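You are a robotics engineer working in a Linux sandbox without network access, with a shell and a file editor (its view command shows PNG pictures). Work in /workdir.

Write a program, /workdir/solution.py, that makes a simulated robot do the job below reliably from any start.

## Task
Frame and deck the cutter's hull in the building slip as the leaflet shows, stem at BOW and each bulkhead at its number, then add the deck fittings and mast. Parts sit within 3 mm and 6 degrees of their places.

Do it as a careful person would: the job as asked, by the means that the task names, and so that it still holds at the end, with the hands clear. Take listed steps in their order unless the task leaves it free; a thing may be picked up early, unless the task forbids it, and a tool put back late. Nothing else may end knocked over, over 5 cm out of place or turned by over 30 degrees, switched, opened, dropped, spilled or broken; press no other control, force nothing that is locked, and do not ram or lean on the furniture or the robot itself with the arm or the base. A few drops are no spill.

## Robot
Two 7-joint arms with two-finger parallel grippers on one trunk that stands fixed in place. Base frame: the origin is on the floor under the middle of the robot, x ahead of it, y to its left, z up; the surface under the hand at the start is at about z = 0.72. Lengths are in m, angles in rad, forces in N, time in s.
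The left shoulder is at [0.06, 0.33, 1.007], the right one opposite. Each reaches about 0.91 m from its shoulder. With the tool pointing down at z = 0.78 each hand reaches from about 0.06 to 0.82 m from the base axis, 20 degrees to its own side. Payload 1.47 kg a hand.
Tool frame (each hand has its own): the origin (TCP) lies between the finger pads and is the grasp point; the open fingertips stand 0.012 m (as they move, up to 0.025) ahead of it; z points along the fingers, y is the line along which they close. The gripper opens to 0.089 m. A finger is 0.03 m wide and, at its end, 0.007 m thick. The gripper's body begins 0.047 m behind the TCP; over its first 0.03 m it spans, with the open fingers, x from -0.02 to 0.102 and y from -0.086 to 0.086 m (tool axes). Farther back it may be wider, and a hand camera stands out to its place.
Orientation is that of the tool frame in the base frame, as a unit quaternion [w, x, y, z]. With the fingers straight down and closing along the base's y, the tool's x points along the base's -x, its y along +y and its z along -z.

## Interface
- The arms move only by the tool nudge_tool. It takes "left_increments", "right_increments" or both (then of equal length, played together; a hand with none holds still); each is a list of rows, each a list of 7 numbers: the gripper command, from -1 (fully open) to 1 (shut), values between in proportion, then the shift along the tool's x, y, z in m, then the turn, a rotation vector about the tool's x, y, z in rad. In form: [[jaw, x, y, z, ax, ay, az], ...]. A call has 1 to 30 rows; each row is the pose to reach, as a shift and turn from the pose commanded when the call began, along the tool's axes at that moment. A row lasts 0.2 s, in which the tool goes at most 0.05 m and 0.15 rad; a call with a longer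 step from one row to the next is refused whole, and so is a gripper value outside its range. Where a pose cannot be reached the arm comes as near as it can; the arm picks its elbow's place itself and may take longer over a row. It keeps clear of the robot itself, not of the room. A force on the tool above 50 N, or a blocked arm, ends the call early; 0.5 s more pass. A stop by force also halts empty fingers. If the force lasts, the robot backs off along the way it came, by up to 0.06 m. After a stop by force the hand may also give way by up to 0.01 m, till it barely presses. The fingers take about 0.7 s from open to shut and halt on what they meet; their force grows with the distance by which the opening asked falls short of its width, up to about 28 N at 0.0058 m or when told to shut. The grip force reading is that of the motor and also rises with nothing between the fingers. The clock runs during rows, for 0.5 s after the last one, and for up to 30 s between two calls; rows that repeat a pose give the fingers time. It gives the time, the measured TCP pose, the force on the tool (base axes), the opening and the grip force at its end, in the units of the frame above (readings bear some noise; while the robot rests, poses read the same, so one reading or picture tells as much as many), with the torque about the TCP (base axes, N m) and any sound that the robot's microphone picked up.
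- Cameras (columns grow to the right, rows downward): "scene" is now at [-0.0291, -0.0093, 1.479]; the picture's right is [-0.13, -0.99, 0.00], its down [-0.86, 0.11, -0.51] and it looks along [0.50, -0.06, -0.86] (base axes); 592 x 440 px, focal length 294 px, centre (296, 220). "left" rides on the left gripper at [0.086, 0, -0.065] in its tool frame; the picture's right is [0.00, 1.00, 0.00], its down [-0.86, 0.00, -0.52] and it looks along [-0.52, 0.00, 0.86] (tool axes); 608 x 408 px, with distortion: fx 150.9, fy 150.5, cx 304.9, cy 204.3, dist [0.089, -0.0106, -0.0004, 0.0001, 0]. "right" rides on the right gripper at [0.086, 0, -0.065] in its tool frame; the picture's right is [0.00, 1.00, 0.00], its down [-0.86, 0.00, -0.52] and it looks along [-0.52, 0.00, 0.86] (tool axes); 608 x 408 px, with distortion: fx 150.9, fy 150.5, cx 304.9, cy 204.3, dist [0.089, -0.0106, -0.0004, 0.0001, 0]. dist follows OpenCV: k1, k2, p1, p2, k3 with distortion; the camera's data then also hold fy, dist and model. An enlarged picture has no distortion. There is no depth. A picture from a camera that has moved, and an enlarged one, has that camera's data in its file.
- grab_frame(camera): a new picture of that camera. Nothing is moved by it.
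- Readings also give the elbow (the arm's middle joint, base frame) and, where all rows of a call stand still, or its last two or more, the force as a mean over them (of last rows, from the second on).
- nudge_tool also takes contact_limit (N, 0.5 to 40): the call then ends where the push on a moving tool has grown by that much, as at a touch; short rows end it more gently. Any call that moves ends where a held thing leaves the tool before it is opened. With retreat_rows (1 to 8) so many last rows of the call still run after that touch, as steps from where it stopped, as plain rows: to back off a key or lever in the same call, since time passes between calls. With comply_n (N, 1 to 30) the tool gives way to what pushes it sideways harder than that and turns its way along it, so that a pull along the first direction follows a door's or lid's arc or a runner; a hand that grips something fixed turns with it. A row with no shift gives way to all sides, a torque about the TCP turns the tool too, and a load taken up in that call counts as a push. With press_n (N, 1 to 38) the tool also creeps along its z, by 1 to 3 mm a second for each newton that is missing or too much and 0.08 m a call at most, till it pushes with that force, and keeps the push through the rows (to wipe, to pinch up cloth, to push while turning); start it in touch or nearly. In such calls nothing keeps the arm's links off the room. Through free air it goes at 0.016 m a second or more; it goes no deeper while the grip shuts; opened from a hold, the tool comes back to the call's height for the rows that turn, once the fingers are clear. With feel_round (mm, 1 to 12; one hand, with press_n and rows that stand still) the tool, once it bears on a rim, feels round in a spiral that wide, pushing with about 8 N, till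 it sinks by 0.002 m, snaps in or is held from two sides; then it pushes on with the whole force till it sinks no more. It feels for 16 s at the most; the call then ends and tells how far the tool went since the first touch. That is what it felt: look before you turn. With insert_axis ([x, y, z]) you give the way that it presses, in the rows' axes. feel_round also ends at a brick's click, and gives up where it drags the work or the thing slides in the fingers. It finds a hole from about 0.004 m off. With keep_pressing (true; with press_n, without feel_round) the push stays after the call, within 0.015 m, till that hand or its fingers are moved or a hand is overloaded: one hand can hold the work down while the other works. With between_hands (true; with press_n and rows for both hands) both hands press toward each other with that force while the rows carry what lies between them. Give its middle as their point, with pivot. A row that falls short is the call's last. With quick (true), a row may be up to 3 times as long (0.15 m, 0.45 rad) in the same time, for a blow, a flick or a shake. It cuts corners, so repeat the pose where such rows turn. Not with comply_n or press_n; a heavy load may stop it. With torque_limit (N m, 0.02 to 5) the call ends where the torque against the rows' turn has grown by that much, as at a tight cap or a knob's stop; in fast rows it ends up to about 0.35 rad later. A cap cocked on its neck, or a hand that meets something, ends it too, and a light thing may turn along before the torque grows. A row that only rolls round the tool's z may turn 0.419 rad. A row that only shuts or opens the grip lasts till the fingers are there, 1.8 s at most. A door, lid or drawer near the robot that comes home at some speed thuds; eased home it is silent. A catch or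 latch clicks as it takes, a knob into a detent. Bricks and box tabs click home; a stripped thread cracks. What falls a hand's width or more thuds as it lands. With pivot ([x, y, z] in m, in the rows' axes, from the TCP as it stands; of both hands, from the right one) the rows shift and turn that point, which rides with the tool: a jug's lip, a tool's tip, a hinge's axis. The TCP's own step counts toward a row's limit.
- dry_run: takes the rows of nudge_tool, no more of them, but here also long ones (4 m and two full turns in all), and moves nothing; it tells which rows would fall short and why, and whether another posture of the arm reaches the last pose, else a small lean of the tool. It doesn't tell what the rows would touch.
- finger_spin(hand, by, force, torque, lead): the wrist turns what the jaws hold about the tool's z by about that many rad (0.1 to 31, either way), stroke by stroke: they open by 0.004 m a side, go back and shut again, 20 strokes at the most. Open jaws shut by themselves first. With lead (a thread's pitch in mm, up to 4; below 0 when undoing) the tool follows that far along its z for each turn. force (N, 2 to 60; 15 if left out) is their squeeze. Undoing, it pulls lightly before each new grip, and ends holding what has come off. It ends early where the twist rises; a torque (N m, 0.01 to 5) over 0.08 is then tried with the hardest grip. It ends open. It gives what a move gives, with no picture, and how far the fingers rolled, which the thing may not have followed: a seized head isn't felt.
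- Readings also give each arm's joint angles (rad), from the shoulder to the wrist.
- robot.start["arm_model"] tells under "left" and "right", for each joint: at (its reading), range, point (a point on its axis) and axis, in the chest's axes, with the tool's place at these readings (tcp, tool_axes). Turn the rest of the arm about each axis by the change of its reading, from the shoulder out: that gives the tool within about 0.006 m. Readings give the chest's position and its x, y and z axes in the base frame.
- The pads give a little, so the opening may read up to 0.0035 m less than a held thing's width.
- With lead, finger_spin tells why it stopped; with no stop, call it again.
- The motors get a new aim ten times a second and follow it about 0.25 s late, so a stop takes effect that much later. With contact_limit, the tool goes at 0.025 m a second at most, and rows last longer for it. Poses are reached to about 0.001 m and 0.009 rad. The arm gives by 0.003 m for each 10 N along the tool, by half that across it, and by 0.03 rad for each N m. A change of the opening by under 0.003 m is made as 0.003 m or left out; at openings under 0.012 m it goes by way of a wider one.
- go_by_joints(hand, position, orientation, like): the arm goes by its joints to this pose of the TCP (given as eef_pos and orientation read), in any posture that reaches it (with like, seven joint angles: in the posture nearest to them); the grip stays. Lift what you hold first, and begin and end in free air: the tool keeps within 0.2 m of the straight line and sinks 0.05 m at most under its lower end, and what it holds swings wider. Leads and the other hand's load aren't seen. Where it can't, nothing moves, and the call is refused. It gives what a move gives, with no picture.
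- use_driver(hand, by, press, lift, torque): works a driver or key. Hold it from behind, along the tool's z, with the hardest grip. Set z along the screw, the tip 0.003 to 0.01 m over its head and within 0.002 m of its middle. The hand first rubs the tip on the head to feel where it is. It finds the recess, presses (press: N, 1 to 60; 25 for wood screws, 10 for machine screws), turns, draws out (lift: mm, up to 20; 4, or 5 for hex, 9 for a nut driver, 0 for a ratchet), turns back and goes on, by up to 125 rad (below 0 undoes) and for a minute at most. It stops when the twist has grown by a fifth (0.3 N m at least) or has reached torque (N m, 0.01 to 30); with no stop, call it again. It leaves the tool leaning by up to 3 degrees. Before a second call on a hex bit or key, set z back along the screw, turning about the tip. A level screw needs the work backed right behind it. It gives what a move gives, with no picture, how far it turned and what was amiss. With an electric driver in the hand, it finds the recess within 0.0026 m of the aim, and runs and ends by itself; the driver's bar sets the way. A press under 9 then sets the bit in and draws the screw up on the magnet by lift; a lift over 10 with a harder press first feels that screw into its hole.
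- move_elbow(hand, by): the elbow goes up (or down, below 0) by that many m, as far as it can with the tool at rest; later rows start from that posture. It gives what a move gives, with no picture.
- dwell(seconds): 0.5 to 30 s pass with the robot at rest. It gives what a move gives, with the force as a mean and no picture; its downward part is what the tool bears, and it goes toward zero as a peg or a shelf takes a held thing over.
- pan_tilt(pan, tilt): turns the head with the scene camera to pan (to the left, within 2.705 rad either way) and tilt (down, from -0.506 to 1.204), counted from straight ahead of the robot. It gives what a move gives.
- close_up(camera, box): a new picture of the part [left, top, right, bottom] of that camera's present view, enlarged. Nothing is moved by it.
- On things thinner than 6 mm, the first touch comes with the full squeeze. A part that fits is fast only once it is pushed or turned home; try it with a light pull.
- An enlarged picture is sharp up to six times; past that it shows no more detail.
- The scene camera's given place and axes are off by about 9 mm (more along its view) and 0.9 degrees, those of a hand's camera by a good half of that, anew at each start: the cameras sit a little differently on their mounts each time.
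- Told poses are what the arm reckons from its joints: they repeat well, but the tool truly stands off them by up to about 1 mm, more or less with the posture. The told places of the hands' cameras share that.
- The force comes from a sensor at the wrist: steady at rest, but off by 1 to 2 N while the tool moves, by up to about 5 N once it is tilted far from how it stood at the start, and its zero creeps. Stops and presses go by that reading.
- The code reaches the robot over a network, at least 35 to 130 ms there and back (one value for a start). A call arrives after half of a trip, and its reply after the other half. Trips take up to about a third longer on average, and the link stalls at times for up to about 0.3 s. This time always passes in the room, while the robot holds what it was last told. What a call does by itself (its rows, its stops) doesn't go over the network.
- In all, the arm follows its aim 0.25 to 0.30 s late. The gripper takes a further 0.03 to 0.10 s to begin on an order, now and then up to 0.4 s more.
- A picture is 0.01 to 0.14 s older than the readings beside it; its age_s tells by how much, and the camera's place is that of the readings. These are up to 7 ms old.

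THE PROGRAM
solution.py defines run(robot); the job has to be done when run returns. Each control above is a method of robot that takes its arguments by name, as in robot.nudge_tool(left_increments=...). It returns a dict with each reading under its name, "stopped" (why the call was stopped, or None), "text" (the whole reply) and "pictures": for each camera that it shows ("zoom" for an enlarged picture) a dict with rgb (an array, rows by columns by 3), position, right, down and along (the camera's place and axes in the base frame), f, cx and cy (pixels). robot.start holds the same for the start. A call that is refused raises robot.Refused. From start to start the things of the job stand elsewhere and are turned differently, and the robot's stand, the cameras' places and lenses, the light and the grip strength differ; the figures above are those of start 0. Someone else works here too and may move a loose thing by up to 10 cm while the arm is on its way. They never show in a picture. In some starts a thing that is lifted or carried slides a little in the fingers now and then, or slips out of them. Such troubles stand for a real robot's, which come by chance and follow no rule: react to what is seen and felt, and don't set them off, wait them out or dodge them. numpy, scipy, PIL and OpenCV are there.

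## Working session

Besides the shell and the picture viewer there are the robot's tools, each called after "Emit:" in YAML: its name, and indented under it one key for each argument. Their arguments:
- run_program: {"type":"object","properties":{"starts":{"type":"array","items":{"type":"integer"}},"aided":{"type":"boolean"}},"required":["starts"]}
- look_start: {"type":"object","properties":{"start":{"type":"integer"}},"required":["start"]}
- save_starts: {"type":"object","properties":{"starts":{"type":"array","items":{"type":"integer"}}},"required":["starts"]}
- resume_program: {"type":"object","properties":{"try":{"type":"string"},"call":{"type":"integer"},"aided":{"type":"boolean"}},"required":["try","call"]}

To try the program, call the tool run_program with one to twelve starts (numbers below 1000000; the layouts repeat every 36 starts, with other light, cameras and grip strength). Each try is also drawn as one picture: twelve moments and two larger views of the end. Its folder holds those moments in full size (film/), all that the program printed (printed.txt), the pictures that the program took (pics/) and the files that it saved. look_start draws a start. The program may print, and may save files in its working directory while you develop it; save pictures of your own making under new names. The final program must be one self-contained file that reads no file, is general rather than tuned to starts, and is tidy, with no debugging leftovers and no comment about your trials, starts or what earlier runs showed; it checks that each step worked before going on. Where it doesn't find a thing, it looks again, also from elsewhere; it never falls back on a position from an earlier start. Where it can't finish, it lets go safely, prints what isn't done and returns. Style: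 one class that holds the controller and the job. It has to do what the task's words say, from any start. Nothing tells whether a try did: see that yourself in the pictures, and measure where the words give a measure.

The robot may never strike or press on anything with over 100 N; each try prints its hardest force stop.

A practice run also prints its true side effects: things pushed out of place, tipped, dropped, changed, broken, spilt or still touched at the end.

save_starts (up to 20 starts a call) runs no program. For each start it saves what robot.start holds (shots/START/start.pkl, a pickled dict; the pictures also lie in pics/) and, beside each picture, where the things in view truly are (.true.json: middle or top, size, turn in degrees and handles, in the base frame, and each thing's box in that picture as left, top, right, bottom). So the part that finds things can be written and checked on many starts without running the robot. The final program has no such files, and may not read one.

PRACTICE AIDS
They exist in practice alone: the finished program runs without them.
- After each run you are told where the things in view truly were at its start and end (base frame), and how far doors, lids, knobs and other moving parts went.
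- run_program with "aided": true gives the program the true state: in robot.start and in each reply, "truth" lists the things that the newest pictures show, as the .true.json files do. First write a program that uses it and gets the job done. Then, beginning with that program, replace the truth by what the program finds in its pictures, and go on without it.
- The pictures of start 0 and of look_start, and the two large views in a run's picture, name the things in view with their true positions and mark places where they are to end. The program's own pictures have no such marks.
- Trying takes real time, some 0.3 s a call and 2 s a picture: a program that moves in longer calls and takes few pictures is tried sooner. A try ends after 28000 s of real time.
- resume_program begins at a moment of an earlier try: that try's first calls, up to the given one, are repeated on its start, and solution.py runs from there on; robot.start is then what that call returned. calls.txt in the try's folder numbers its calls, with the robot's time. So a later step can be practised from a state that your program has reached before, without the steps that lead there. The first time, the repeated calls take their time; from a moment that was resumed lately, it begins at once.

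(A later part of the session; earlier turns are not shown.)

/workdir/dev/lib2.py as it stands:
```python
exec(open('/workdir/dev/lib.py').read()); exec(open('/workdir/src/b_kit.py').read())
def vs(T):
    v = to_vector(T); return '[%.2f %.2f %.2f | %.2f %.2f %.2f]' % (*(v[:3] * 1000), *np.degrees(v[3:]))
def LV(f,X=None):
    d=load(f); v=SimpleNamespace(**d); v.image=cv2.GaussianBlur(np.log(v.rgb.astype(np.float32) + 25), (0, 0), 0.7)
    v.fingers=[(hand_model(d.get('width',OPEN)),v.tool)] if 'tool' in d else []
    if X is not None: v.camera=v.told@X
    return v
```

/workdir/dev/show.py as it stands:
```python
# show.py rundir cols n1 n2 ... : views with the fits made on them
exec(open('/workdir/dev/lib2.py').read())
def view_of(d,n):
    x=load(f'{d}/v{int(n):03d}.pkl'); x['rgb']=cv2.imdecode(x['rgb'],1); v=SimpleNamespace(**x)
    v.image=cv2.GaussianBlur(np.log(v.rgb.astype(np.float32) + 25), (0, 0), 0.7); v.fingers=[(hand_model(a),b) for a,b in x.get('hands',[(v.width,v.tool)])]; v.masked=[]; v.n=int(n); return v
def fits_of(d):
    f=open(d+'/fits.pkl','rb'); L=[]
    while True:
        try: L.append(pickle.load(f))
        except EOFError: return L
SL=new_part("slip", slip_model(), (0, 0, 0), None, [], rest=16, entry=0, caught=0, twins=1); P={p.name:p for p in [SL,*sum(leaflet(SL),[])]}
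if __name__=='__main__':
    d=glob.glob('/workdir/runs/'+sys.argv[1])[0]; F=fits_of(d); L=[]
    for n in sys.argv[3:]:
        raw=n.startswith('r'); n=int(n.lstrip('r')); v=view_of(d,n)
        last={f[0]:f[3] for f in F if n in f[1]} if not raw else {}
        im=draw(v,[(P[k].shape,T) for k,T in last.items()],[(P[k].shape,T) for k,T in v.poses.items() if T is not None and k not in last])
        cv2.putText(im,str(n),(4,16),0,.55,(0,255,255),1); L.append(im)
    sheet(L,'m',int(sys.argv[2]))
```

View /workdir/pics/m.png

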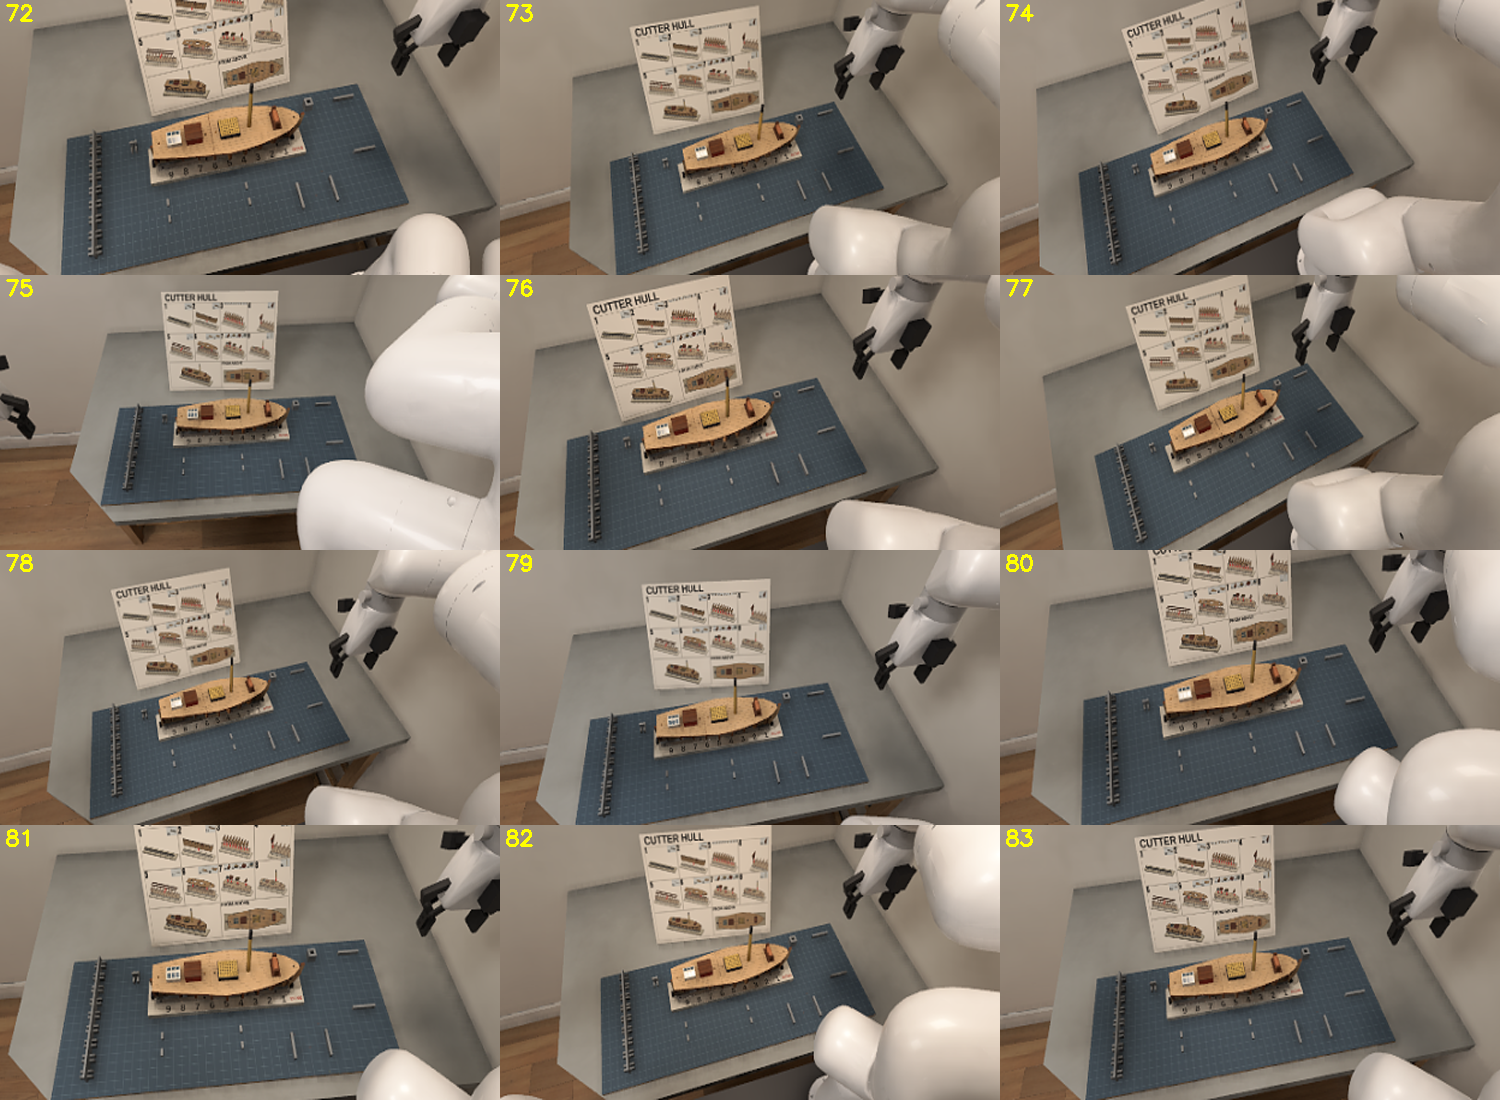

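```bash
cd /workdir; awk '/===== starboard stringer/{f=1} /===== aft deck/{f=0} f' runs/031_start77/log.txt | cut -c1-190 | head -120
```

```text
 891 1787.3 ===== starboard stringer [ 0.5 -0.7 -0.7  2.3 -0.4  1.4  0. ] [-0.  -0.1  0.1  2.2  0.   1.1 -1.4]
 893 1787.3 PLAN starboard stringer right [-132.50 -0.00 18.69 | 0.00 180.00 0.00] leans 3 0 cpu 4.8
 902 1807.1    fit starboard stringer v[181, 182] d [-0.60 -1.09 -0.39 | 1.60 0.06 -0.26] sh 0.98/0.97 n 114 sd 0.04 0.08 0.18 0.30 0.09 0.03
 905 1815.0    creep left 0.51 F [0.1 0.2 0.5] w 12.9
 906 1816.5    seized starboard stringer right w 5.9 F [0.1 0.2 0.6]
 907 1818.6    creep left 0.27 F [0.3 0.  0.2] w 5.9
 915 1832.1    base keel v[183] d [1.01 0.26 0.74 | -0.00 -0.07 0.09] sh 0.90/0.91 n 700 sd 0.19 0.26 0.21 0.19 0.07 0.05
 916 1832.1    base keel v[184] d [0.30 -0.32 0.37 | -0.07 0.06 -0.08] sh 0.85/0.84 n 700 sd 0.20 0.29 0.19 0.14 0.06 0.06
 916 1832.1    fit starboard stringer v[183, 184] d [0.14 0.83 -0.05 | 0.65 -0.15 0.34] sh 0.92/0.84 n 144 sd 0.14 0.13 0.08 0.44 0.05 0.05
 916 1832.1    fit starboard stringer v[183, 184] d [0.18 0.83 -0.05 | 0.64 -0.16 0.34] sh 0.90/0.84 n 144 sd 0.14 0.13 0.08 0.44 0.05 0.05
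 921 1839.8    base keel v[185] d [0.12 0.25 0.30 | 0.24 -0.11 0.13] sh 0.89/0.90 n 525 sd 0.12 0.20 0.12 0.11 0.05 0.05
 922 1839.8    base keel v[186] d [0.18 -0.81 0.04 | -0.02 0.15 -0.23] sh 0.84/0.83 n 700 sd 0.19 0.26 0.19 0.14 0.06 0.06
 922 1839.8    fit starboard stringer v[185, 186] d [0.25 1.54 2.73 | 0.34 -0.64 0.56] sh 0.63/0.44 n 168 sd 0.15 0.09 0.12 0.43 0.04 0.03
 922 1839.8    fit starboard stringer v[185, 186] d [-3.23 -0.19 5.52 | 0.13 0.02 0.15] sh 0.75/0.72 n 159 sd 0.14 0.09 0.11 0.41 0.04 0.03
 925 1844.0    base keel v[187] d [-0.00 -0.02 0.06 | -0.04 0.03 0.03] sh 0.90/0.89 n 500 sd 0.11 0.20 0.11 0.11 0.05 0.05
 926 1844.0    base keel v[188] d [0.15 -0.86 0.02 | -0.01 0.12 -0.26] sh 0.81/0.80 n 700 sd 0.19 0.26 0.19 0.14 0.06 0.06
 926 1844.0    fit starboard stringer v[187, 188] d [0.24 -0.83 -2.63 | -0.22 1.12 -0.32] sh 0.70/0.49 n 162 sd 0.16 0.08 0.12 0.44 0.05 0.03
 926 1844.0    fit starboard stringer v[187, 188] d [-2.75 -2.19 6.77 | -1.36 -0.66 -0.81] sh 0.67/0.65 n 164 sd 0.13 0.09 0.10 0.44 0.04 0.03
 929 1850.1    STOP right stopped in row 7 (right hand): the force on the tool changed by as much as  F [ 0.  -0.1  1.3] w 0.0059
 929 1850.1    creep left 12.14 F [ 0.  -0.1  1.3] w 5.9
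 931 1853.0    STOP right stopped in row 4 (right hand): the force on the tool changed by as much as  F [ 0.  -0.2  0.9] w 0.0059
 931 1853.0    creep left 12.14 F [ 0.  -0.2  0.9] w 5.9
 933 1855.8    STOP right stopped in row 4 (right hand): the force on the tool changed by as much as  F [-0.3  0.1  0.9] w 0.0059
 933 1855.8    creep left 12.14 F [-0.3  0.1  0.9] w 5.9
 935 1858.5    STOP right stopped in row 5 (right hand): the force on the tool changed by as much as  F [-0.1  0.2  1.2] w 0.0059
 935 1858.5    creep left 12.15 F [-0.1  0.2  1.2] w 5.9
 937 1861.1    STOP right stopped in row 4 (right hand): the force on the tool changed by as much as  F [-0.2  0.   1.3] w 0.0059
 937 1861.1    creep left 12.45 F [-0.2  0.   1.3] w 5.9
 939 1863.8    STOP right stopped in row 4 (right hand): the force on the tool changed by as much as  F [0.1 0.2 0.7] w 0.0059
 939 1863.8    creep left 12.26 F [0.1 0.2 0.7] w 5.9
 941 1866.6    STOP right stopped in row 4 (right hand): the force on the tool changed by as much as  F [0.  0.1 0.9] w 0.0059
 941 1866.6    creep left 12.26 F [0.  0.1 0.9] w 5.9
 943 1869.2    STOP right stopped in row 3 (right hand): the force on the tool changed by as much as  F [0.  0.1 0.4] w 0.0059
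 943 1869.2    creep left 14.05 F [0.  0.1 0.4] w 5.9
 945 1872.1    STOP right stopped in row 5 (right hand): the force on the tool changed by as much as  F [ 0.  -0.1  1. ] w 0.0059
 945 1872.1    creep left 12.04 F [ 0.  -0.1  1. ] w 5.9
 947 1874.8    STOP right stopped in row 5 (right hand): the force on the tool changed by as much as  F [ 0.1 -0.1  0.9] w 0.0059
 947 1874.8    creep left 11.86 F [ 0.1 -0.1  0.9] w 5.9
 949 1877.5    STOP right stopped in row 4 (right hand): the force on the tool changed by as much as  F [0.1 0.  0.8] w 0.0059
 949 1877.5    creep left 12.36 F [0.1 0.  0.8] w 5.9
 951 1880.0    STOP right stopped in row 4 (right hand): the force on the tool changed by as much as  F [0.3 0.3 0.9] w 0.0059
 951 1880.0    creep left 12.27 F [0.3 0.3 0.9] w 5.9
 953 1883.0    STOP right stopped in row 4 (right hand): the force on the tool changed by as much as  F [-0.1  0.   0.9] w 0.0059
 953 1883.0    creep left 12.04 F [-0.1  0.   0.9] w 5.9
 955 1884.2    base keel v[189] d [0.72 0.37 0.94 | -0.03 -0.07 0.20] sh 0.87/0.88 n 516 sd 0.11 0.18 0.11 0.11 0.05 0.04
 956 1884.2    base keel v[190] d [0.70 -0.35 0.27 | -0.12 -0.01 -0.11] sh 0.82/0.82 n 700 sd 0.19 0.27 0.19 0.14 0.06 0.06
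 956 1884.2    fit starboard stringer v[189, 190] d [-1.13 0.13 3.28 | 0.64 -0.67 0.05] sh 0.62/0.41 n 160 sd 0.16 0.08 0.12 0.45 0.05 0.03
 956 1884.2    fit starboard stringer v[189, 190] d [-3.41 -0.55 4.76 | -0.70 -0.03 -0.19] sh 0.70/0.61 n 159 sd 0.15 0.08 0.11 0.46 0.04 0.03
 961 1890.7    base keel v[191] d [0.30 -0.71 0.20 | -1.34 -0.09 -0.16] sh 0.88/0.89 n 521 sd 0.11 0.17 0.12 0.11 0.05 0.04
 962 1890.7    base keel v[192] d [0.27 0.31 0.07 | -0.23 0.05 0.12] sh 0.78/0.79 n 700 sd 0.19 0.27 0.19 0.14 0.07 0.06
 962 1890.7    fit starboard stringer v[191, 192] d [-2.08 -0.10 3.51 | -0.28 -0.78 0.12] sh 0.65/0.44 n 161 sd 0.16 0.08 0.13 0.50 0.05 0.03
 962 1890.7    fit starboard stringer v[191, 192] d [-4.50 -0.68 5.04 | 0.10 -0.12 -0.37] sh 0.73/0.69 n 158 sd 0.14 0.08 0.11 0.48 0.04 0.03
 967 1897.0    base keel v[193] d [-0.30 0.47 0.04 | -0.46 0.07 0.04] sh 0.92/0.92 n 559 sd 0.11 0.18 0.12 0.11 0.05 0.04
 968 1897.0    base keel v[194] d [0.59 -0.05 0.18 | -0.25 0.01 0.19] sh 0.77/0.78 n 700 sd 0.19 0.27 0.19 0.15 0.07 0.06
 968 1897.0    fit starboard stringer v[193, 194] d [-0.67 1.05 0.37 | -0.30 0.49 0.51] sh 0.70/0.59 n 156 sd 0.15 0.10 0.11 0.52 0.04 0.03
 968 1897.0    fit starboard stringer v[193, 194] d [-4.09 -0.25 1.25 | -0.02 0.19 0.01] sh 0.69/0.67 n 157 sd 0.14 0.08 0.11 0.49 0.04 0.03
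 973 1904.5    STOP right stopped in row 3 (right hand): the force on the tool changed by as much as  F [-0.3  0.5  2.1] w 0.0059
 973 1904.5    creep left 22.85 F [-0.3  0.5  2.1] w 5.9
 975 1907.2    STOP right stopped in row 3 (right hand): the force on the tool changed by as much as  F [0.2 0.  0.7] w 0.0059
 975 1907.2    creep left 23.57 F [0.2 0.  0.7] w 5.9
 977 1910.0    STOP right stopped in row 3 (right hand): the force on the tool changed by as much as  F [-0.7  0.2  1. ] w 0.0059
 977 1910.0    creep left 25.66 F [-0.7  0.2  1. ] w 5.9
 979 1912.8    STOP right stopped in row 4 (right hand): the force on the tool changed by as much as  F [-0.3  0.3  1. ] w 0.0059
 979 1912.8    creep left 23.37 F [-0.3  0.3  1. ] w 5.9
 981 1915.4    STOP right stopped in row 3 (right hand): the force on the tool changed by as much as  F [-0.3  0.2  0.7] w 0.0059
 981 1915.4    creep left 24.95 F [-0.3  0.2  0.7] w 5.9
 983 1917.7    STOP right stopped in row 3 (right hand): the force on the tool changed by as much as  F [-0.1  0.   0.8] w 0.0059
 983 1917.7    creep left 26.45 F [-0.1  0.   0.8] w 5.9
 985 1920.6    STOP right stopped in row 4 (right hand): the force on the tool changed by as much as  F [-0.5  0.1  1.6] w 0.0059
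 985 1920.6    creep left 26.16 F [-0.5  0.1  1.6] w 5.9
 987 1923.7    STOP right stopped in row 5 (right hand): the force on the tool changed by as much as  F [-0.2  0.4  1. ] w 0.0059
 987 1923.7    creep left 23.55 F [-0.2  0.4  1. ] w 5.9
 989 1926.4    STOP right stopped in row 3 (right hand): the force on the tool changed by as much as  F [-2.6  0.3  1.8] w 0.0059
 989 1926.4    creep left 25.75 F [-2.6  0.3  1.8] w 5.9
 991 1929.6    STOP right stopped in row 5 (right hand): the force on the tool changed by as much as  F [0.  0.3 1.6] w 0.0059
 991 1929.6    creep left 23.35 F [0.  0.3 1.6] w 5.9
 993 1932.0    STOP right stopped in row 3 (right hand): the force on the tool changed by as much as  F [-0.9 -0.1  1.1] w 0.0059
 993 1932.0    creep left 24.96 F [-0.9 -0.1  1.1] w 5.9
 995 1935.1    STOP right stopped in row 4 (right hand): the force on the tool changed by as much as  F [-0.1  0.   0.9] w 0.0059
 995 1935.1    creep left 23.48 F [-0.1  0.   0.9] w 5.9
 997 1937.7    STOP right stopped in row 3 (right hand): the force on the tool changed by as much as  F [-0.2 -0.1  0.8] w 0.0059
 997 1937.7    creep left 24.85 F [-0.2 -0.1  0.8] w 5.9
 999 1940.5    STOP right stopped in row 3 (right hand): the force on the tool changed by as much as  F [-1.5 -0.1  1.7] w 0.0059
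 999 1940.5    creep left 26.76 F [-1.5 -0.1  1.7] w 5.9
1001 1943.5    STOP right stopped in row 5 (right hand): the force on the tool changed by as much as  F [-0.4  0.1  1.3] w 0.0059
1001 1943.5    creep left 24.85 F [-0.4  0.1  1.3] w 5.9
1003 1946.3    STOP right stopped in row 4 (right hand): the force on the tool changed by as much as  F [-1.   0.2  2. ] w 0.0059
1003 1946.3    creep left 24.06 F [-1.   0.2  2. ] w 5.9
1005 1949.0    STOP right stopped in row 3 (right hand): the force on the tool changed by as much as  F [-0.2 -0.4  1.4] w 0.0059
1005 1949.0    creep left 25.83 F [-0.2 -0.4  1.4] w 5.9
1007 1952.0    STOP right stopped in row 4 (right hand): the force on the tool changed by as much as  F [-0.1  0.   1.5] w 0.0059
1007 1952.0    creep left 26.26 F [-0.1  0.   1.5] w 5.9
1009 1955.1    STOP right stopped in row 4 (right hand): the force on the tool changed by as much as  F [-0.5 -0.1  1.8] w 0.0059
1009 1955.1    creep left 25.55 F [-0.5 -0.1  1.8] w 5.9
1011 1958.2    STOP right stopped in row 5 (right hand): the force on the tool changed by as much as  F [0.  0.2 1.2] w 0.0059
1011 1958.2    creep left 22.86 F [0.  0.2 1.2] w 5.9
1013 1960.9    STOP right stopped in row 4 (right hand): the force on the tool changed by as much as  F [-0.2  0.1  1.1] w 0.0059
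1013 1960.9    creep left 23.45 F [-0.2  0.1  1.1] w 5.9
1015 1963.3    STOP right stopped in row 3 (right hand): the force on the tool changed by as much as  F [-0.7 -0.4  1.5] w 0.0059
1015 1963.3    creep left 25.36 F [-0.7 -0.4  1.5] w 5.9
1017 1966.0    STOP right stopped in row 4 (right hand): the force on the tool changed by as much as  F [-0.6 -0.4  1.6] w 0.0059
1017 1966.0    creep left 25.35 F [-0.6 -0.4  1.6] w 5.9
1019 1969.1    STOP right stopped in row 5 (right hand): the force on the tool changed by as much as  F [-0.3  0.2  1.3] w 0.0059
1019 1969.1    creep left 23.45 F [-0.3  0.2  1.3] w 5.9
1021 1971.6    STOP right stopped in row 3 (right hand): the force on the tool changed by as much as  F [-0.2  0.5  1.5] w 0.0059
1021 1971.6    creep left 25.35 F [-0.2  0.5  1.5] w 5.9
1023 1974.5    STOP right stopped in row 5 (right hand): the force on the tool changed by as much as  F [-0.1  0.   1. ] w 0.0059
1023 1974.5    creep left 23.55 F [-0.1  0.   1. ] w 5.9
1025 1977.1    STOP right stopped in row 3 (right hand): the force on the tool changed by as much as  F [-0.6 -0.1  1.6] w 0.0059
1025 1977.1    creep left 25.25 F [-0.6 -0.1  1.6] w 5.9
1027 1978.2    base keel v[195] d [0.66 1.91 0.54 | -2.60 -0.07 0.20] sh 0.68/0.67 n 560 sd 0.14 0.19 0.13 0.13 0.06 0.04
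1028 1978.2    base keel v[196] d [0.07 -0.54 0.86 | -0.32 -0.02 -0.35] sh 0.69/0.69 n 700 sd 0.20 0.29 0.20 0.15 0.07 0.06
1028 1978.2    fit starboard stringer v[195, 196] d [0.97 0.87 -5.05 | -0.10 0.61 0.64] sh 0.69/0.61 n 159 sd 0.16 0.10 0.11 0.50 0.04 0.03
1028 1978.2    fit starboard stringer v[195, 196] d [-16.63 0.31 -5.25 | -0.43 0.09 0.37] sh 0.61/0.62 n 172 sd 0.11 0.08 0.11 0.54 0.05 0.03
1033 1985.8    STOP right stopped in row 3 (right hand): the force on the tool changed by as much as  F [-0.6  0.   1.6] w 0.0059
1033 1985.8    creep left 19.98 F [-0.6  0.   1.6] w 5.9
1035 1988.5    STOP right stopped in row 4 (right hand): the force on the tool changed by as much as  F [0.  0.4 1.6] w 0.0059
1035 1988.5    creep left 20.10 F [0.  0.4 1.6] w 5.9
1037 1991.2    STOP right stopped in row 3 (right hand): the force on the tool changed by as much as  F [-0.3  0.4  0.9] w 0.0059
1037 1991.2    creep left 20.99 F [-0.3  0.4  0.9] w 5.9
```

```bash
cd /workdir; awk '/===== bulkhead 5/{f=1} /===== bulkhead 6/{f=0} f' runs/031_start80/log.txt | cut -c1-330 | head -40; awk '/===== grating/{f=1} /===== skylight/{f=0} f' runs/031_start80/log.txt | cut -c1-200 | head -30; grep -c SHORT runs/031_start*/log.txt
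```

```text
 379  727.3 ===== bulkhead 5 [ 0.9 -1.  -0.8  2.3 -0.7  1.6  0.3] [-0.3  0.   0.6  2.3 -0.   0.8  0.4]
 385  736.2 PLAN bulkhead 5 left [-0.00 -26.00 4.63 | 127.28 127.28 0.00] leans 0 0 cpu 1.5
 393  749.2    fit bulkhead 5 v[77, 78] d [-0.09 0.34 -0.34 | 0.51 -0.22 -0.10] sh 0.91/0.91 n 482 sd 0.03 0.04 0.06 0.09 0.07 0.04
 397  756.6    creep left 0.50 F [-0.3 -0.5  0.2] w 15.6
 398  758.0    seized bulkhead 5 left w 4.8 F [-0.3 -0.6  0. ]
 399  761.4    creep left 0.35 F [-0.1 -0.5 -0.2] w 4.8
 401  766.2    SHORT left [25.35 -60.27 -14.95 | -0.00 0.01 -15.93] [474.88 -149.35 903.86 | -180.00 0.09 0.02] [3.061, -1.201, -1.559, 1.408, -1.206, 1.641, 1.62] []
 403  768.5    SHORT left [0.48 -0.59 132.50 | 0.00 0.00 0.00] [500.30 -89.10 1060.00 | 178.28 24.85 -0.00] [3.063, -1.187, -1.55, 1.396, -1.196, 1.653, 1.614] []
 406  771.0    SHORT left [25.65 -61.07 -23.65 | -0.12 0.01 -15.93] [474.88 -149.35 903.86 | -180.00 0.09 0.02] [3.063, -1.169, -1.571, 1.398, -1.173, 1.637, 1.609] []
 408  773.2    SHORT left [1.26 -0.52 123.50 | -0.24 0.08 -0.23] [500.60 -88.30 1060.00 | 178.16 24.83 -0.00] [3.06, -1.157, -1.564, 1.391, -1.166, 1.642, 1.607] []
 411  775.7    SHORT left [26.55 -60.67 -32.65 | -0.35 0.13 -16.15] [474.88 -149.35 903.86 | -180.00 0.09 0.02] [3.063, -1.157, -1.566, 1.388, -1.166, 1.642, 1.607] []
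 411  775.7 !! Setback: the left hand cannot get where it should.
 411  775.7 ===== bulkhead 5 [ 3.1 -1.2 -1.6  1.4 -1.2  1.6  1.6] [-0.5 -0.5  0.1  2.3  0.   1.3 -0.5]
 415  786.1    STOP left stopped in row 15 (left hand): the force on the tool changed by as much as  F [ 0.2  0.2 -0.4] w 0.0048
 415  786.1    creep left 10.75 F [ 0.2  0.2 -0.4] w 4.8
 430  809.5 BOARD [0.00 0.00 0.00 | 0.00 0.00 0.00]  v81 cpu 2
 442  832.2 make_out bulkhead 5 v[82, 83, 84] [608.41 195.77 783.25 | -0.62 -1.31 179.73] tilt 1 sh 0.88/0.78 n 649 col 0.79 cpu 10
 451  858.6 make_out bulkhead 5 v[85, 86, 87] [608.03 195.87 783.05 | -0.45 -0.14 179.92] tilt 0 sh 0.86/0.82 n 966 col 0.86 cpu 11
 451  858.6    fit bulkhead 5 v[85, 86, 87] d [-0.00 -0.00 0.00 | 0.00 -0.00 0.00] sh 0.86/0.83 n 966 sd 0.05 0.06 0.11 0.16 0.09 0.06
 451  858.6    fit bulkhead 6 v[85, 86, 87] d [0.04 -0.02 -0.04 | -0.01 0.65 0.04] sh 0.68/0.68 n 932 sd 0.05 0.06 0.12 0.19 0.10 0.08
 451  858.6    fit bulkhead 7 v[85, 86, 87] d [0.04 -0.00 -0.01 | -0.23 0.83 -0.06] sh 0.66/0.62 n 903 sd 0.05 0.06 0.12 0.18 0.11 0.08
 451  858.6    fit bulkhead 8 v[85, 86, 87] d [-0.18 0.02 0.36 | -0.40 -2.49 -0.13] sh 0.65/0.56 n 712 sd 0.05 0.06 0.12 0.19 0.13 0.09
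 451  858.6    fit bulkhead 9 v[85, 86, 87] d [0.02 0.03 0.05 | -0.29 0.52 -0.10] sh 0.66/0.64 n 829 sd 0.05 0.06 0.12 0.18 0.11 0.10
 451  858.6    fit transom v[85, 86, 87] d [0.30 -1.23 -0.58 | -1.10 -2.57 -0.65] sh 0.47/0.38 n 371 sd 0.06 0.13 0.16 0.20 0.11 0.13
 451  858.6 found bulkhead 5 [608.03 195.88 783.05 | 0.09 -0.29 -0.07]
 451  858.6 REVIEW unsure []
 452  858.6    cannot reach left [526.66 -149.40 819.56 | 180.00 -0.09 -0.00] ease 0.049 left hand would fall short: row 4, 5, 6 (row 4: joint 1 at its end (1 is at the shoulder); short by 0.084 m and 0.209 rad; another posture of the arm reaches the last pose)
 453  858.6    cannot reach left [526.66 -149.40 819.56 | 0.09 180.00 0.00] ease 0.049 left hand would fall short: row 9, 10, 11, 12, 13 (row 9: joint 1 at its end (1 is at the shoulder); short by 0.03 m and 0.349 rad; another posture of the arm reaches the last pose)
 454  858.6    cannot reach left [523.39 -149.40 819.13 | 178.45 -0.09 23.49] ease 0.095 left hand would fall short: row 4, 5, 6 (row 4: joint 1 at its end (1 is at the shoulder); short by 0.054 m and 0.14 rad; another posture of the arm reaches the last pose)
 455  858.6    cannot reach left [523.39 -149.40 819.13 | 0.08 165.00 -0.01] ease 0.095 left hand would fall short: row 10, 11, 12, 13 (row 10: joint 1 at its end (1 is at the shoulder); short by 0.033 m and 0.367 rad; another posture of the arm reaches the last pose)
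 456  858.6    cannot reach left [474.66 -149.35 825.56 | 180.00 -0.09 -0.00] ease 0.083 left hand would fall short: row 4, 5, 6 (row 4: joint 1 at its end (1 is at the shoulder); short by 0.064 m and 0.14 rad; another posture of the arm reaches the last pose)
 457  858.6    cannot reach left [474.66 -149.35 825.56 | 0.09 180.00 0.00] ease 0.083 left hand would fall short: row 9, 10, 11, 12, 13 (row 9: joint 1 at its end (1 is at the shoulder); short by 0.008 m and 0.07 rad; another posture of the arm reaches the last pose)
 458  858.6    cannot reach left [471.39 -149.34 819.13 | 178.45 -0.09 23.49] ease 0.127 left hand would fall short: row 4, 5, 6 (row 4: joint 1 at its end (1 is at the shoulder); short by 0.037 m and 0.087 rad; another posture of the arm reaches the last pose)
 459  858.6    cannot reach left [471.39 -149.34 819.13 | 0.08 165.00 -0.01] ease 0.115 left hand would fall short: row 10, 11, 12, 13 (row 10: joint 1 at its end (1 is at the shoulder); short by 0.018 m and 0.192 rad; another posture of the arm reaches the last pose)
 460  858.6    cannot reach left [477.93 -149.35 819.13 | -178.45 0.09 23.49] ease 0.037 left hand would fall short: row 4, 5, 6 (row 4: joint 1 at its end (1 is at the shoulder); short by 0.085 m and 0.227 rad; another posture of the arm reaches the last pose)
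 461  858.6    cannot reach left [477.93 -149.35 819.13 | -0.08 -165.00 -0.01] ease 0.037 left hand would fall short: row 9, 10, 11, 12, 13 (row 9: joint 1 at its end (1 is at the shoulder); short by 0.025 m and 0.244 rad; another posture of the arm reaches the last pose)
 466  882.6 PLAN bulkhead 5 right [-0.00 -29.27 4.20 | -119.27 -119.27 -15.70] leans 15 15 cpu 1.3
 476  898.5    fit bulkhead 5 v[88, 89] d [0.09 -0.64 1.06 | -0.17 0.00 0.05] sh 0.91/0.90 n 461 sd 0.03 0.05 0.09 0.13 0.06 0.03
 479  904.7    creep left 0.58 F [-0.8 -0.1  0.1] w 15.6
 480  905.9    seized bulkhead 5 right w 4.8 F [-0.8  0.   0.3]
 984 1728.3 ===== grating [-0.4 -0.5 -0.   2.3 -0.   1.3 -0.4] [-1.3  0.8  1.7  2.2 -0.9  1.3 -0.8]
 989 1738.1 PLAN grating right [0.00 0.00 26.45 | 180.00 0.00 0.00] leans 0 0 cpu 4.5
 995 1752.8    fit grating v[176, 177] d [0.12 0.03 0.31 | 0.01 -0.15 -0.07] sh 0.93/0.93 n 1018 sd 0.03 0.03 0.04 0.14 0.11 0.06
 998 1759.1    creep left 0.75 F [-0.1 -0.6 -0.8] w 58.0
 999 1760.3    missed want 43.6 got 36.8 F [-0.1 -0.5 -0.8]
1001 1764.4    creep left 0.52 F [-0.2 -0.7 -1. ] w 58.0
1001 1764.4 !! Setback: the fingers did not close on the grating.
1001 1764.4 ===== grating [-0.4 -0.5 -0.   2.3 -0.   1.3 -0.4] [-0.5 -0.1 -0.1  2.6 -0.   0.6 -1.2]
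1012 1780.2 BOARD [0.00 0.00 0.00 | 0.00 0.00 0.00]  v180 cpu 4
1026 1805.8 make_out grating v[181, 182, 183] [340.28 -466.64 734.30 | -0.39 -0.37 31.67] tilt 1 sh 0.93/0.92 n 1402 col 0.95 cpu 11
1037 1835.8 make_out grating v[184, 185, 186] [340.39 -466.64 734.49 | -0.08 -0.36 31.76] tilt 0 sh 0.93/0.95 n 1445 col 0.88 cpu 19
1037 1835.8    fit grating v[184, 185, 186] d [-0.00 0.00 0.00 | 0.01 0.00 0.00] sh 0.93/0.94 n 1445 sd 0.04 0.05 0.06 0.23 0.20 0.09
1037 1835.8 found grating [340.39 -466.64 734.49 | -0.08 -0.36 31.76]
1037 1835.8 REVIEW unsure []
1039 1835.8 PLAN grating right [0.00 -0.00 28.64 | 127.28 -127.28 -0.00] leans 0 0 cpu 4.4
1048 1871.9    fit grating v[187, 188] d [0.10 -0.12 0.22 | -0.19 -0.00 -0.06] sh 0.93/0.94 n 1016 sd 0.03 0.03 0.05 0.13 0.13 0.06
1051 1878.3    creep left 0.56 F [-0.1 -0.4 -0.8] w 64.0
1053 1881.0    seized grating right w 50.1 F [-0.2 -0.4 -0.7]
1054 1883.1    creep left 0.29 F [-0.5 -0.4 -0.8] w 50.1
1064 1897.2    base fore deck v[189] d [0.03 -0.77 0.84 | -0.04 -0.21 0.03] sh 0.95/0.95 n 88 sd 0.03 0.08 0.11 0.27 0.13 0.08
1065 1897.2    base fore deck v[190] d [-1.87 0.54 -0.80 | 0.00 0.45 -0.03] sh 0.99/0.99 n 185 sd 0.17 0.06 0.09 0.10 0.05 0.04
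1065 1897.2    fit grating v[189, 190] d [0.12 0.55 -0.67 | 0.39 0.25 -0.01] sh 0.96/0.91 n 576 sd 0.03 0.05 0.05 0.09 0.12 0.08
1065 1897.2    fit grating v[189, 190] d [0.12 0.56 -0.68 | 0.39 0.25 -0.01] sh 0.96/0.90 n 576 sd 0.03 0.05 0.05 0.09 0.12 0.08
1070 1902.7    base fore deck v[191] d [0.04 -0.22 -0.54 | 0.04 0.17 -0.08] sh 0.96/0.95 n 105 sd 0.03 0.07 0.09 0.05 0.09 0.08
1071 1902.7    base fore deck v[192] d [-1.54 0.72 -0.17 | 0.06 0.26 0.03] sh 0.99/0.99 n 172 sd 0.17 0.06 0.09 0.09 0.06 0.04
1071 1902.7    fit grating v[191, 192] d [-0.01 -0.11 0.06 | -0.15 0.04 -0.02] sh 0.95/0.94 n 570 sd 0.02 0.05 0.05 0.09 0.12 0.08
1071 1902.7    fit grating v[191, 192] d [-0.01 -0.11 0.06 | -0.15 0.04 -0.02] sh 0.95/0.94 n 570 sd 0.02 0.05 0.05 0.09 0.12 0.08
1075 1909.3    creep left 0.31 F [-0.3 -0.4 -1. ] w 50.1
1087 1927.7    base fore deck v[193, 194] d [0.00 -0.98 0.51 | 0.03 -0.03 0.04] sh 0.92/0.89 n 113 sd 0.02 0.04 0.08 0.07 0.07 0.03
1087 1927.7    fit grating v[193, 194] d [0.03 -0.14 0.57 | -0.16 -0.30 0.01] sh 0.98/0.97 n 1006 sd 0.03 0.03 0.05 0.13 0.14 0.06
runs/031_start72/log.txt:4
runs/031_start73/log.txt:0
runs/031_start74/log.txt:0
runs/031_start75/log.txt:0
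runs/031_start76/log.txt:0
runs/031_start77/log.txt:0
runs/031_start78/log.txt:0
runs/031_start79/log.txt:0
runs/031_start80/log.txt:7
runs/031_start81/log.txt:0
runs/031_start82/log.txt:4
runs/031_start83/log.txt:0
```

```bash
cd /workdir; grep "found grating" runs/031_start80/log.txt; sed -n '399,432p' runs/031_start80/calls.txt | tr '\n' ';'; echo; grep -E "=====" runs/031_start80/log.txt | head -12 | cut -c1-130; grep -B2 -A3 SHORT runs/031_start72/log.txt | cut -c1-250 | head -30;  grep -B1 -A1 SHORT runs/031_start82/log.txt | cut -c1-250 | head; python3 dev/show.py 031_start77 4 183 184 185 186 187 188 189 190
```

```text
 106  198.6 found grating [355.07 -543.89 734.24 | -0.09 -0.15 32.29]
1037 1835.8 found grating [340.39 -466.64 734.49 | -0.08 -0.36 31.76]
399 761.4 s nudge_tool;400 764.8 s nudge_tool;401 766.2 s nudge_tool;402 767.0 s nudge_tool;403 768.5 s nudge_tool;404 769.6 s nudge_tool;405 771.0 s nudge_tool;406 771.8 s nudge_tool;407 773.2 s nudge_tool;408 774.3 s nudge_tool;409 775.7 s nudge_tool;410 780.4 s nudge_tool;411 781.4 s nudge_tool;412 782.5 s nudge_tool;413 786.1 s nudge_tool;414 787.3 s nudge_tool;415 789.5 s nudge_tool;416 794.1 s nudge_tool;417 795.1 s nudge_tool;418 798.1 s nudge_tool;419 799.1 s nudge_tool;420 800.1 s nudge_tool;421 801.2 s nudge_tool;422 801.2 s close_up;423 804.3 s nudge_tool;424 805.3 s nudge_tool;425 805.4 s close_up;426 808.5 s nudge_tool;427 809.5 s nudge_tool;428 809.6 s close_up;429 815.2 s nudge_tool;430 816.3 s nudge_tool;431 817.3 s nudge_tool;432 822.7 s nudge_tool;
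 137  314.7 ===== keel [ 1.  -0.4 -0.2  2.8 -0.1  0.7  1.3] [-1.6 -0.9  0.8  2.3  0.6  1.5 -1. ]
 181  405.1 ===== bulkhead 1 [ 0.8 -0.9 -0.8  2.3 -0.6  1.6  0.2] [-1.4 -0.5  1.6  2.1  0.6  1.1 -1.6]
 226  482.8 ===== bulkhead 2 [ 0.9 -1.  -0.8  2.3 -0.7  1.6  0.3] [-1.8 -1.2  1.5  2.1  1.2  1.5 -0.7]
 277  564.0 ===== bulkhead 3 [ 0.9 -1.  -0.8  2.3 -0.7  1.6  0.3] [-1.4 -1.4  1.3  2.5  1.5  1.4 -0.7]
 326  640.0 ===== bulkhead 4 [ 0.9 -1.  -0.8  2.3 -0.7  1.6  0.3] [-1.4  0.2  1.7  2.4 -0.3  0.8  0.5]
 379  727.3 ===== bulkhead 5 [ 0.9 -1.  -0.8  2.3 -0.7  1.6  0.3] [-0.3  0.   0.6  2.3 -0.   0.8  0.4]
 411  775.7 ===== bulkhead 5 [ 3.1 -1.2 -1.6  1.4 -1.2  1.6  1.6] [-0.5 -0.5  0.1  2.3  0.   1.3 -0.5]
 511  955.8 ===== bulkhead 6 [ 1.7 -1.7 -0.6  2.2 -1.1  2.4  0.8] [-0.8 -0.2  1.3  2.5  0.1  0.5  0.4]
 560 1031.6 ===== bulkhead 7 [ 1.7 -1.7 -0.7  2.2 -1.1  2.4  0.8] [-1.8 -0.5  2.1  2.   0.5  1.   0.1]
 607 1110.8 ===== bulkhead 8 [ 3.  -1.4 -1.5  1.4 -1.4  1.7  1.3] [-0.4 -0.5 -0.   2.3 -0.   1.3 -0.4]
 655 1190.5 ===== bulkhead 9 [-0.   0.7  0.9  1.6 -0.6  1.1  1. ] [-0.4 -0.5  0.   2.3 -0.   1.3 -0.4]
 706 1266.6 ===== transom [-0.2  0.7  1.   1.7 -0.6  1.1  1. ] [-0.4 -0.5  0.   2.3  0.   1.3 -0.4]
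 380  815.0    seized bulkhead 2 left w 4.8 F [ 0.1  0.4 -0.1]
 381  818.2    creep left 0.40 F [ 0.1  0.5 -0.5] w 4.8
 383  823.2    SHORT left [24.58 -105.15 -14.91 | 0.02 0.20 -19.13] [423.12 -213.65 902.42 | 180.00 -0.38 0.23] [3.063, -1.192, -1.529, 1.534, -1.197, 1.621, 1.803] []
 385  825.5    SHORT left [0.33 -0.18 126.10 | -0.43 -0.19 -0.34] [448.10 -108.60 1060.00 | 177.56 29.53 0.54] [3.06, -1.124, -1.557, 1.517, -1.129, 1.599, 1.782] []
 388  828.0    SHORT left [25.62 -105.65 -31.41 | -0.44 0.09 -19.47] [423.12 -213.65 902.42 | 180.00 -0.38 0.23] [3.06, -1.124, -1.557, 1.517, -1.129, 1.599, 1.782] []
 390  830.2    SHORT left [1.01 -2.02 115.99 | -0.00 0.00 -0.00] [449.10 -108.10 1060.00 | 177.02 29.98 0.36] [3.063, -1.11, -1.548, 1.501, -1.115, 1.614, 1.773] []
 398  848.0    base keel v[89] d [0.56 1.21 0.16 | 0.58 0.01 -0.00] sh 0.91/0.89 n 503 sd 0.10 0.21 0.24 0.16 0.12 0.05
 399  848.0    base keel v[90] d [0.30 -0.23 -0.88 | -0.16 -0.09 0.37] sh 0.85/0.81 n 326 sd 0.91 0.18 0.49 0.14 0.11 0.03
 399  848.0    fit bulkhead 2 v[89, 90] d [0.06 0.34 -0.59 | -0.20 0.11 -0.11] sh 0.88/0.78 n 331 sd 0.03 0.05 0.05 0.10 0.13 0.07
 398  748.4    creep left 0.75 F [0.1 0.4 0. ] w 4.7
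 400  753.5    SHORT left [12.13 -56.71 -15.66 | 0.09 0.07 -12.69] [476.37 -149.82 904.68 | 180.00 0.08 -0.29] [3.061, -1.107, -1.642, 1.443, -1.101, 1.566, 1.566] []
 402  755.8    SHORT left [1.26 -0.20 130.30 | 0.00 -0.00 -0.00] [488.50 -93.10 1060.00 | -178.77 -19.96 0.18] [3.063, -1.112, -1.618, 1.424, -1.108, 1.593, 1.562] []
 405  758.4    SHORT left [13.80 -57.20 -25.96 | 0.09 0.07 -12.69] [476.37 -149.82 904.68 | 180.00 0.08 -0.29] [3.067, -1.112, -1.62, 1.419, -1.108, 1.597, 1.56] []
 407  760.6    SHORT left [1.85 -0.18 121.80 | -0.56 -0.18 0.00] [490.20 -92.60 1060.00 | -178.77 -19.96 0.18] [3.063, -1.105, -1.609, 1.41, -1.098, 1.602, 1.553] []
 415  778.8    base keel v[79] d [-0.61 0.14 0.32 | 0.14 0.06 -0.04] sh 0.91/0.92 n 576 sd 0.07 0.30 0.13 0.28 0.08 0.05
```

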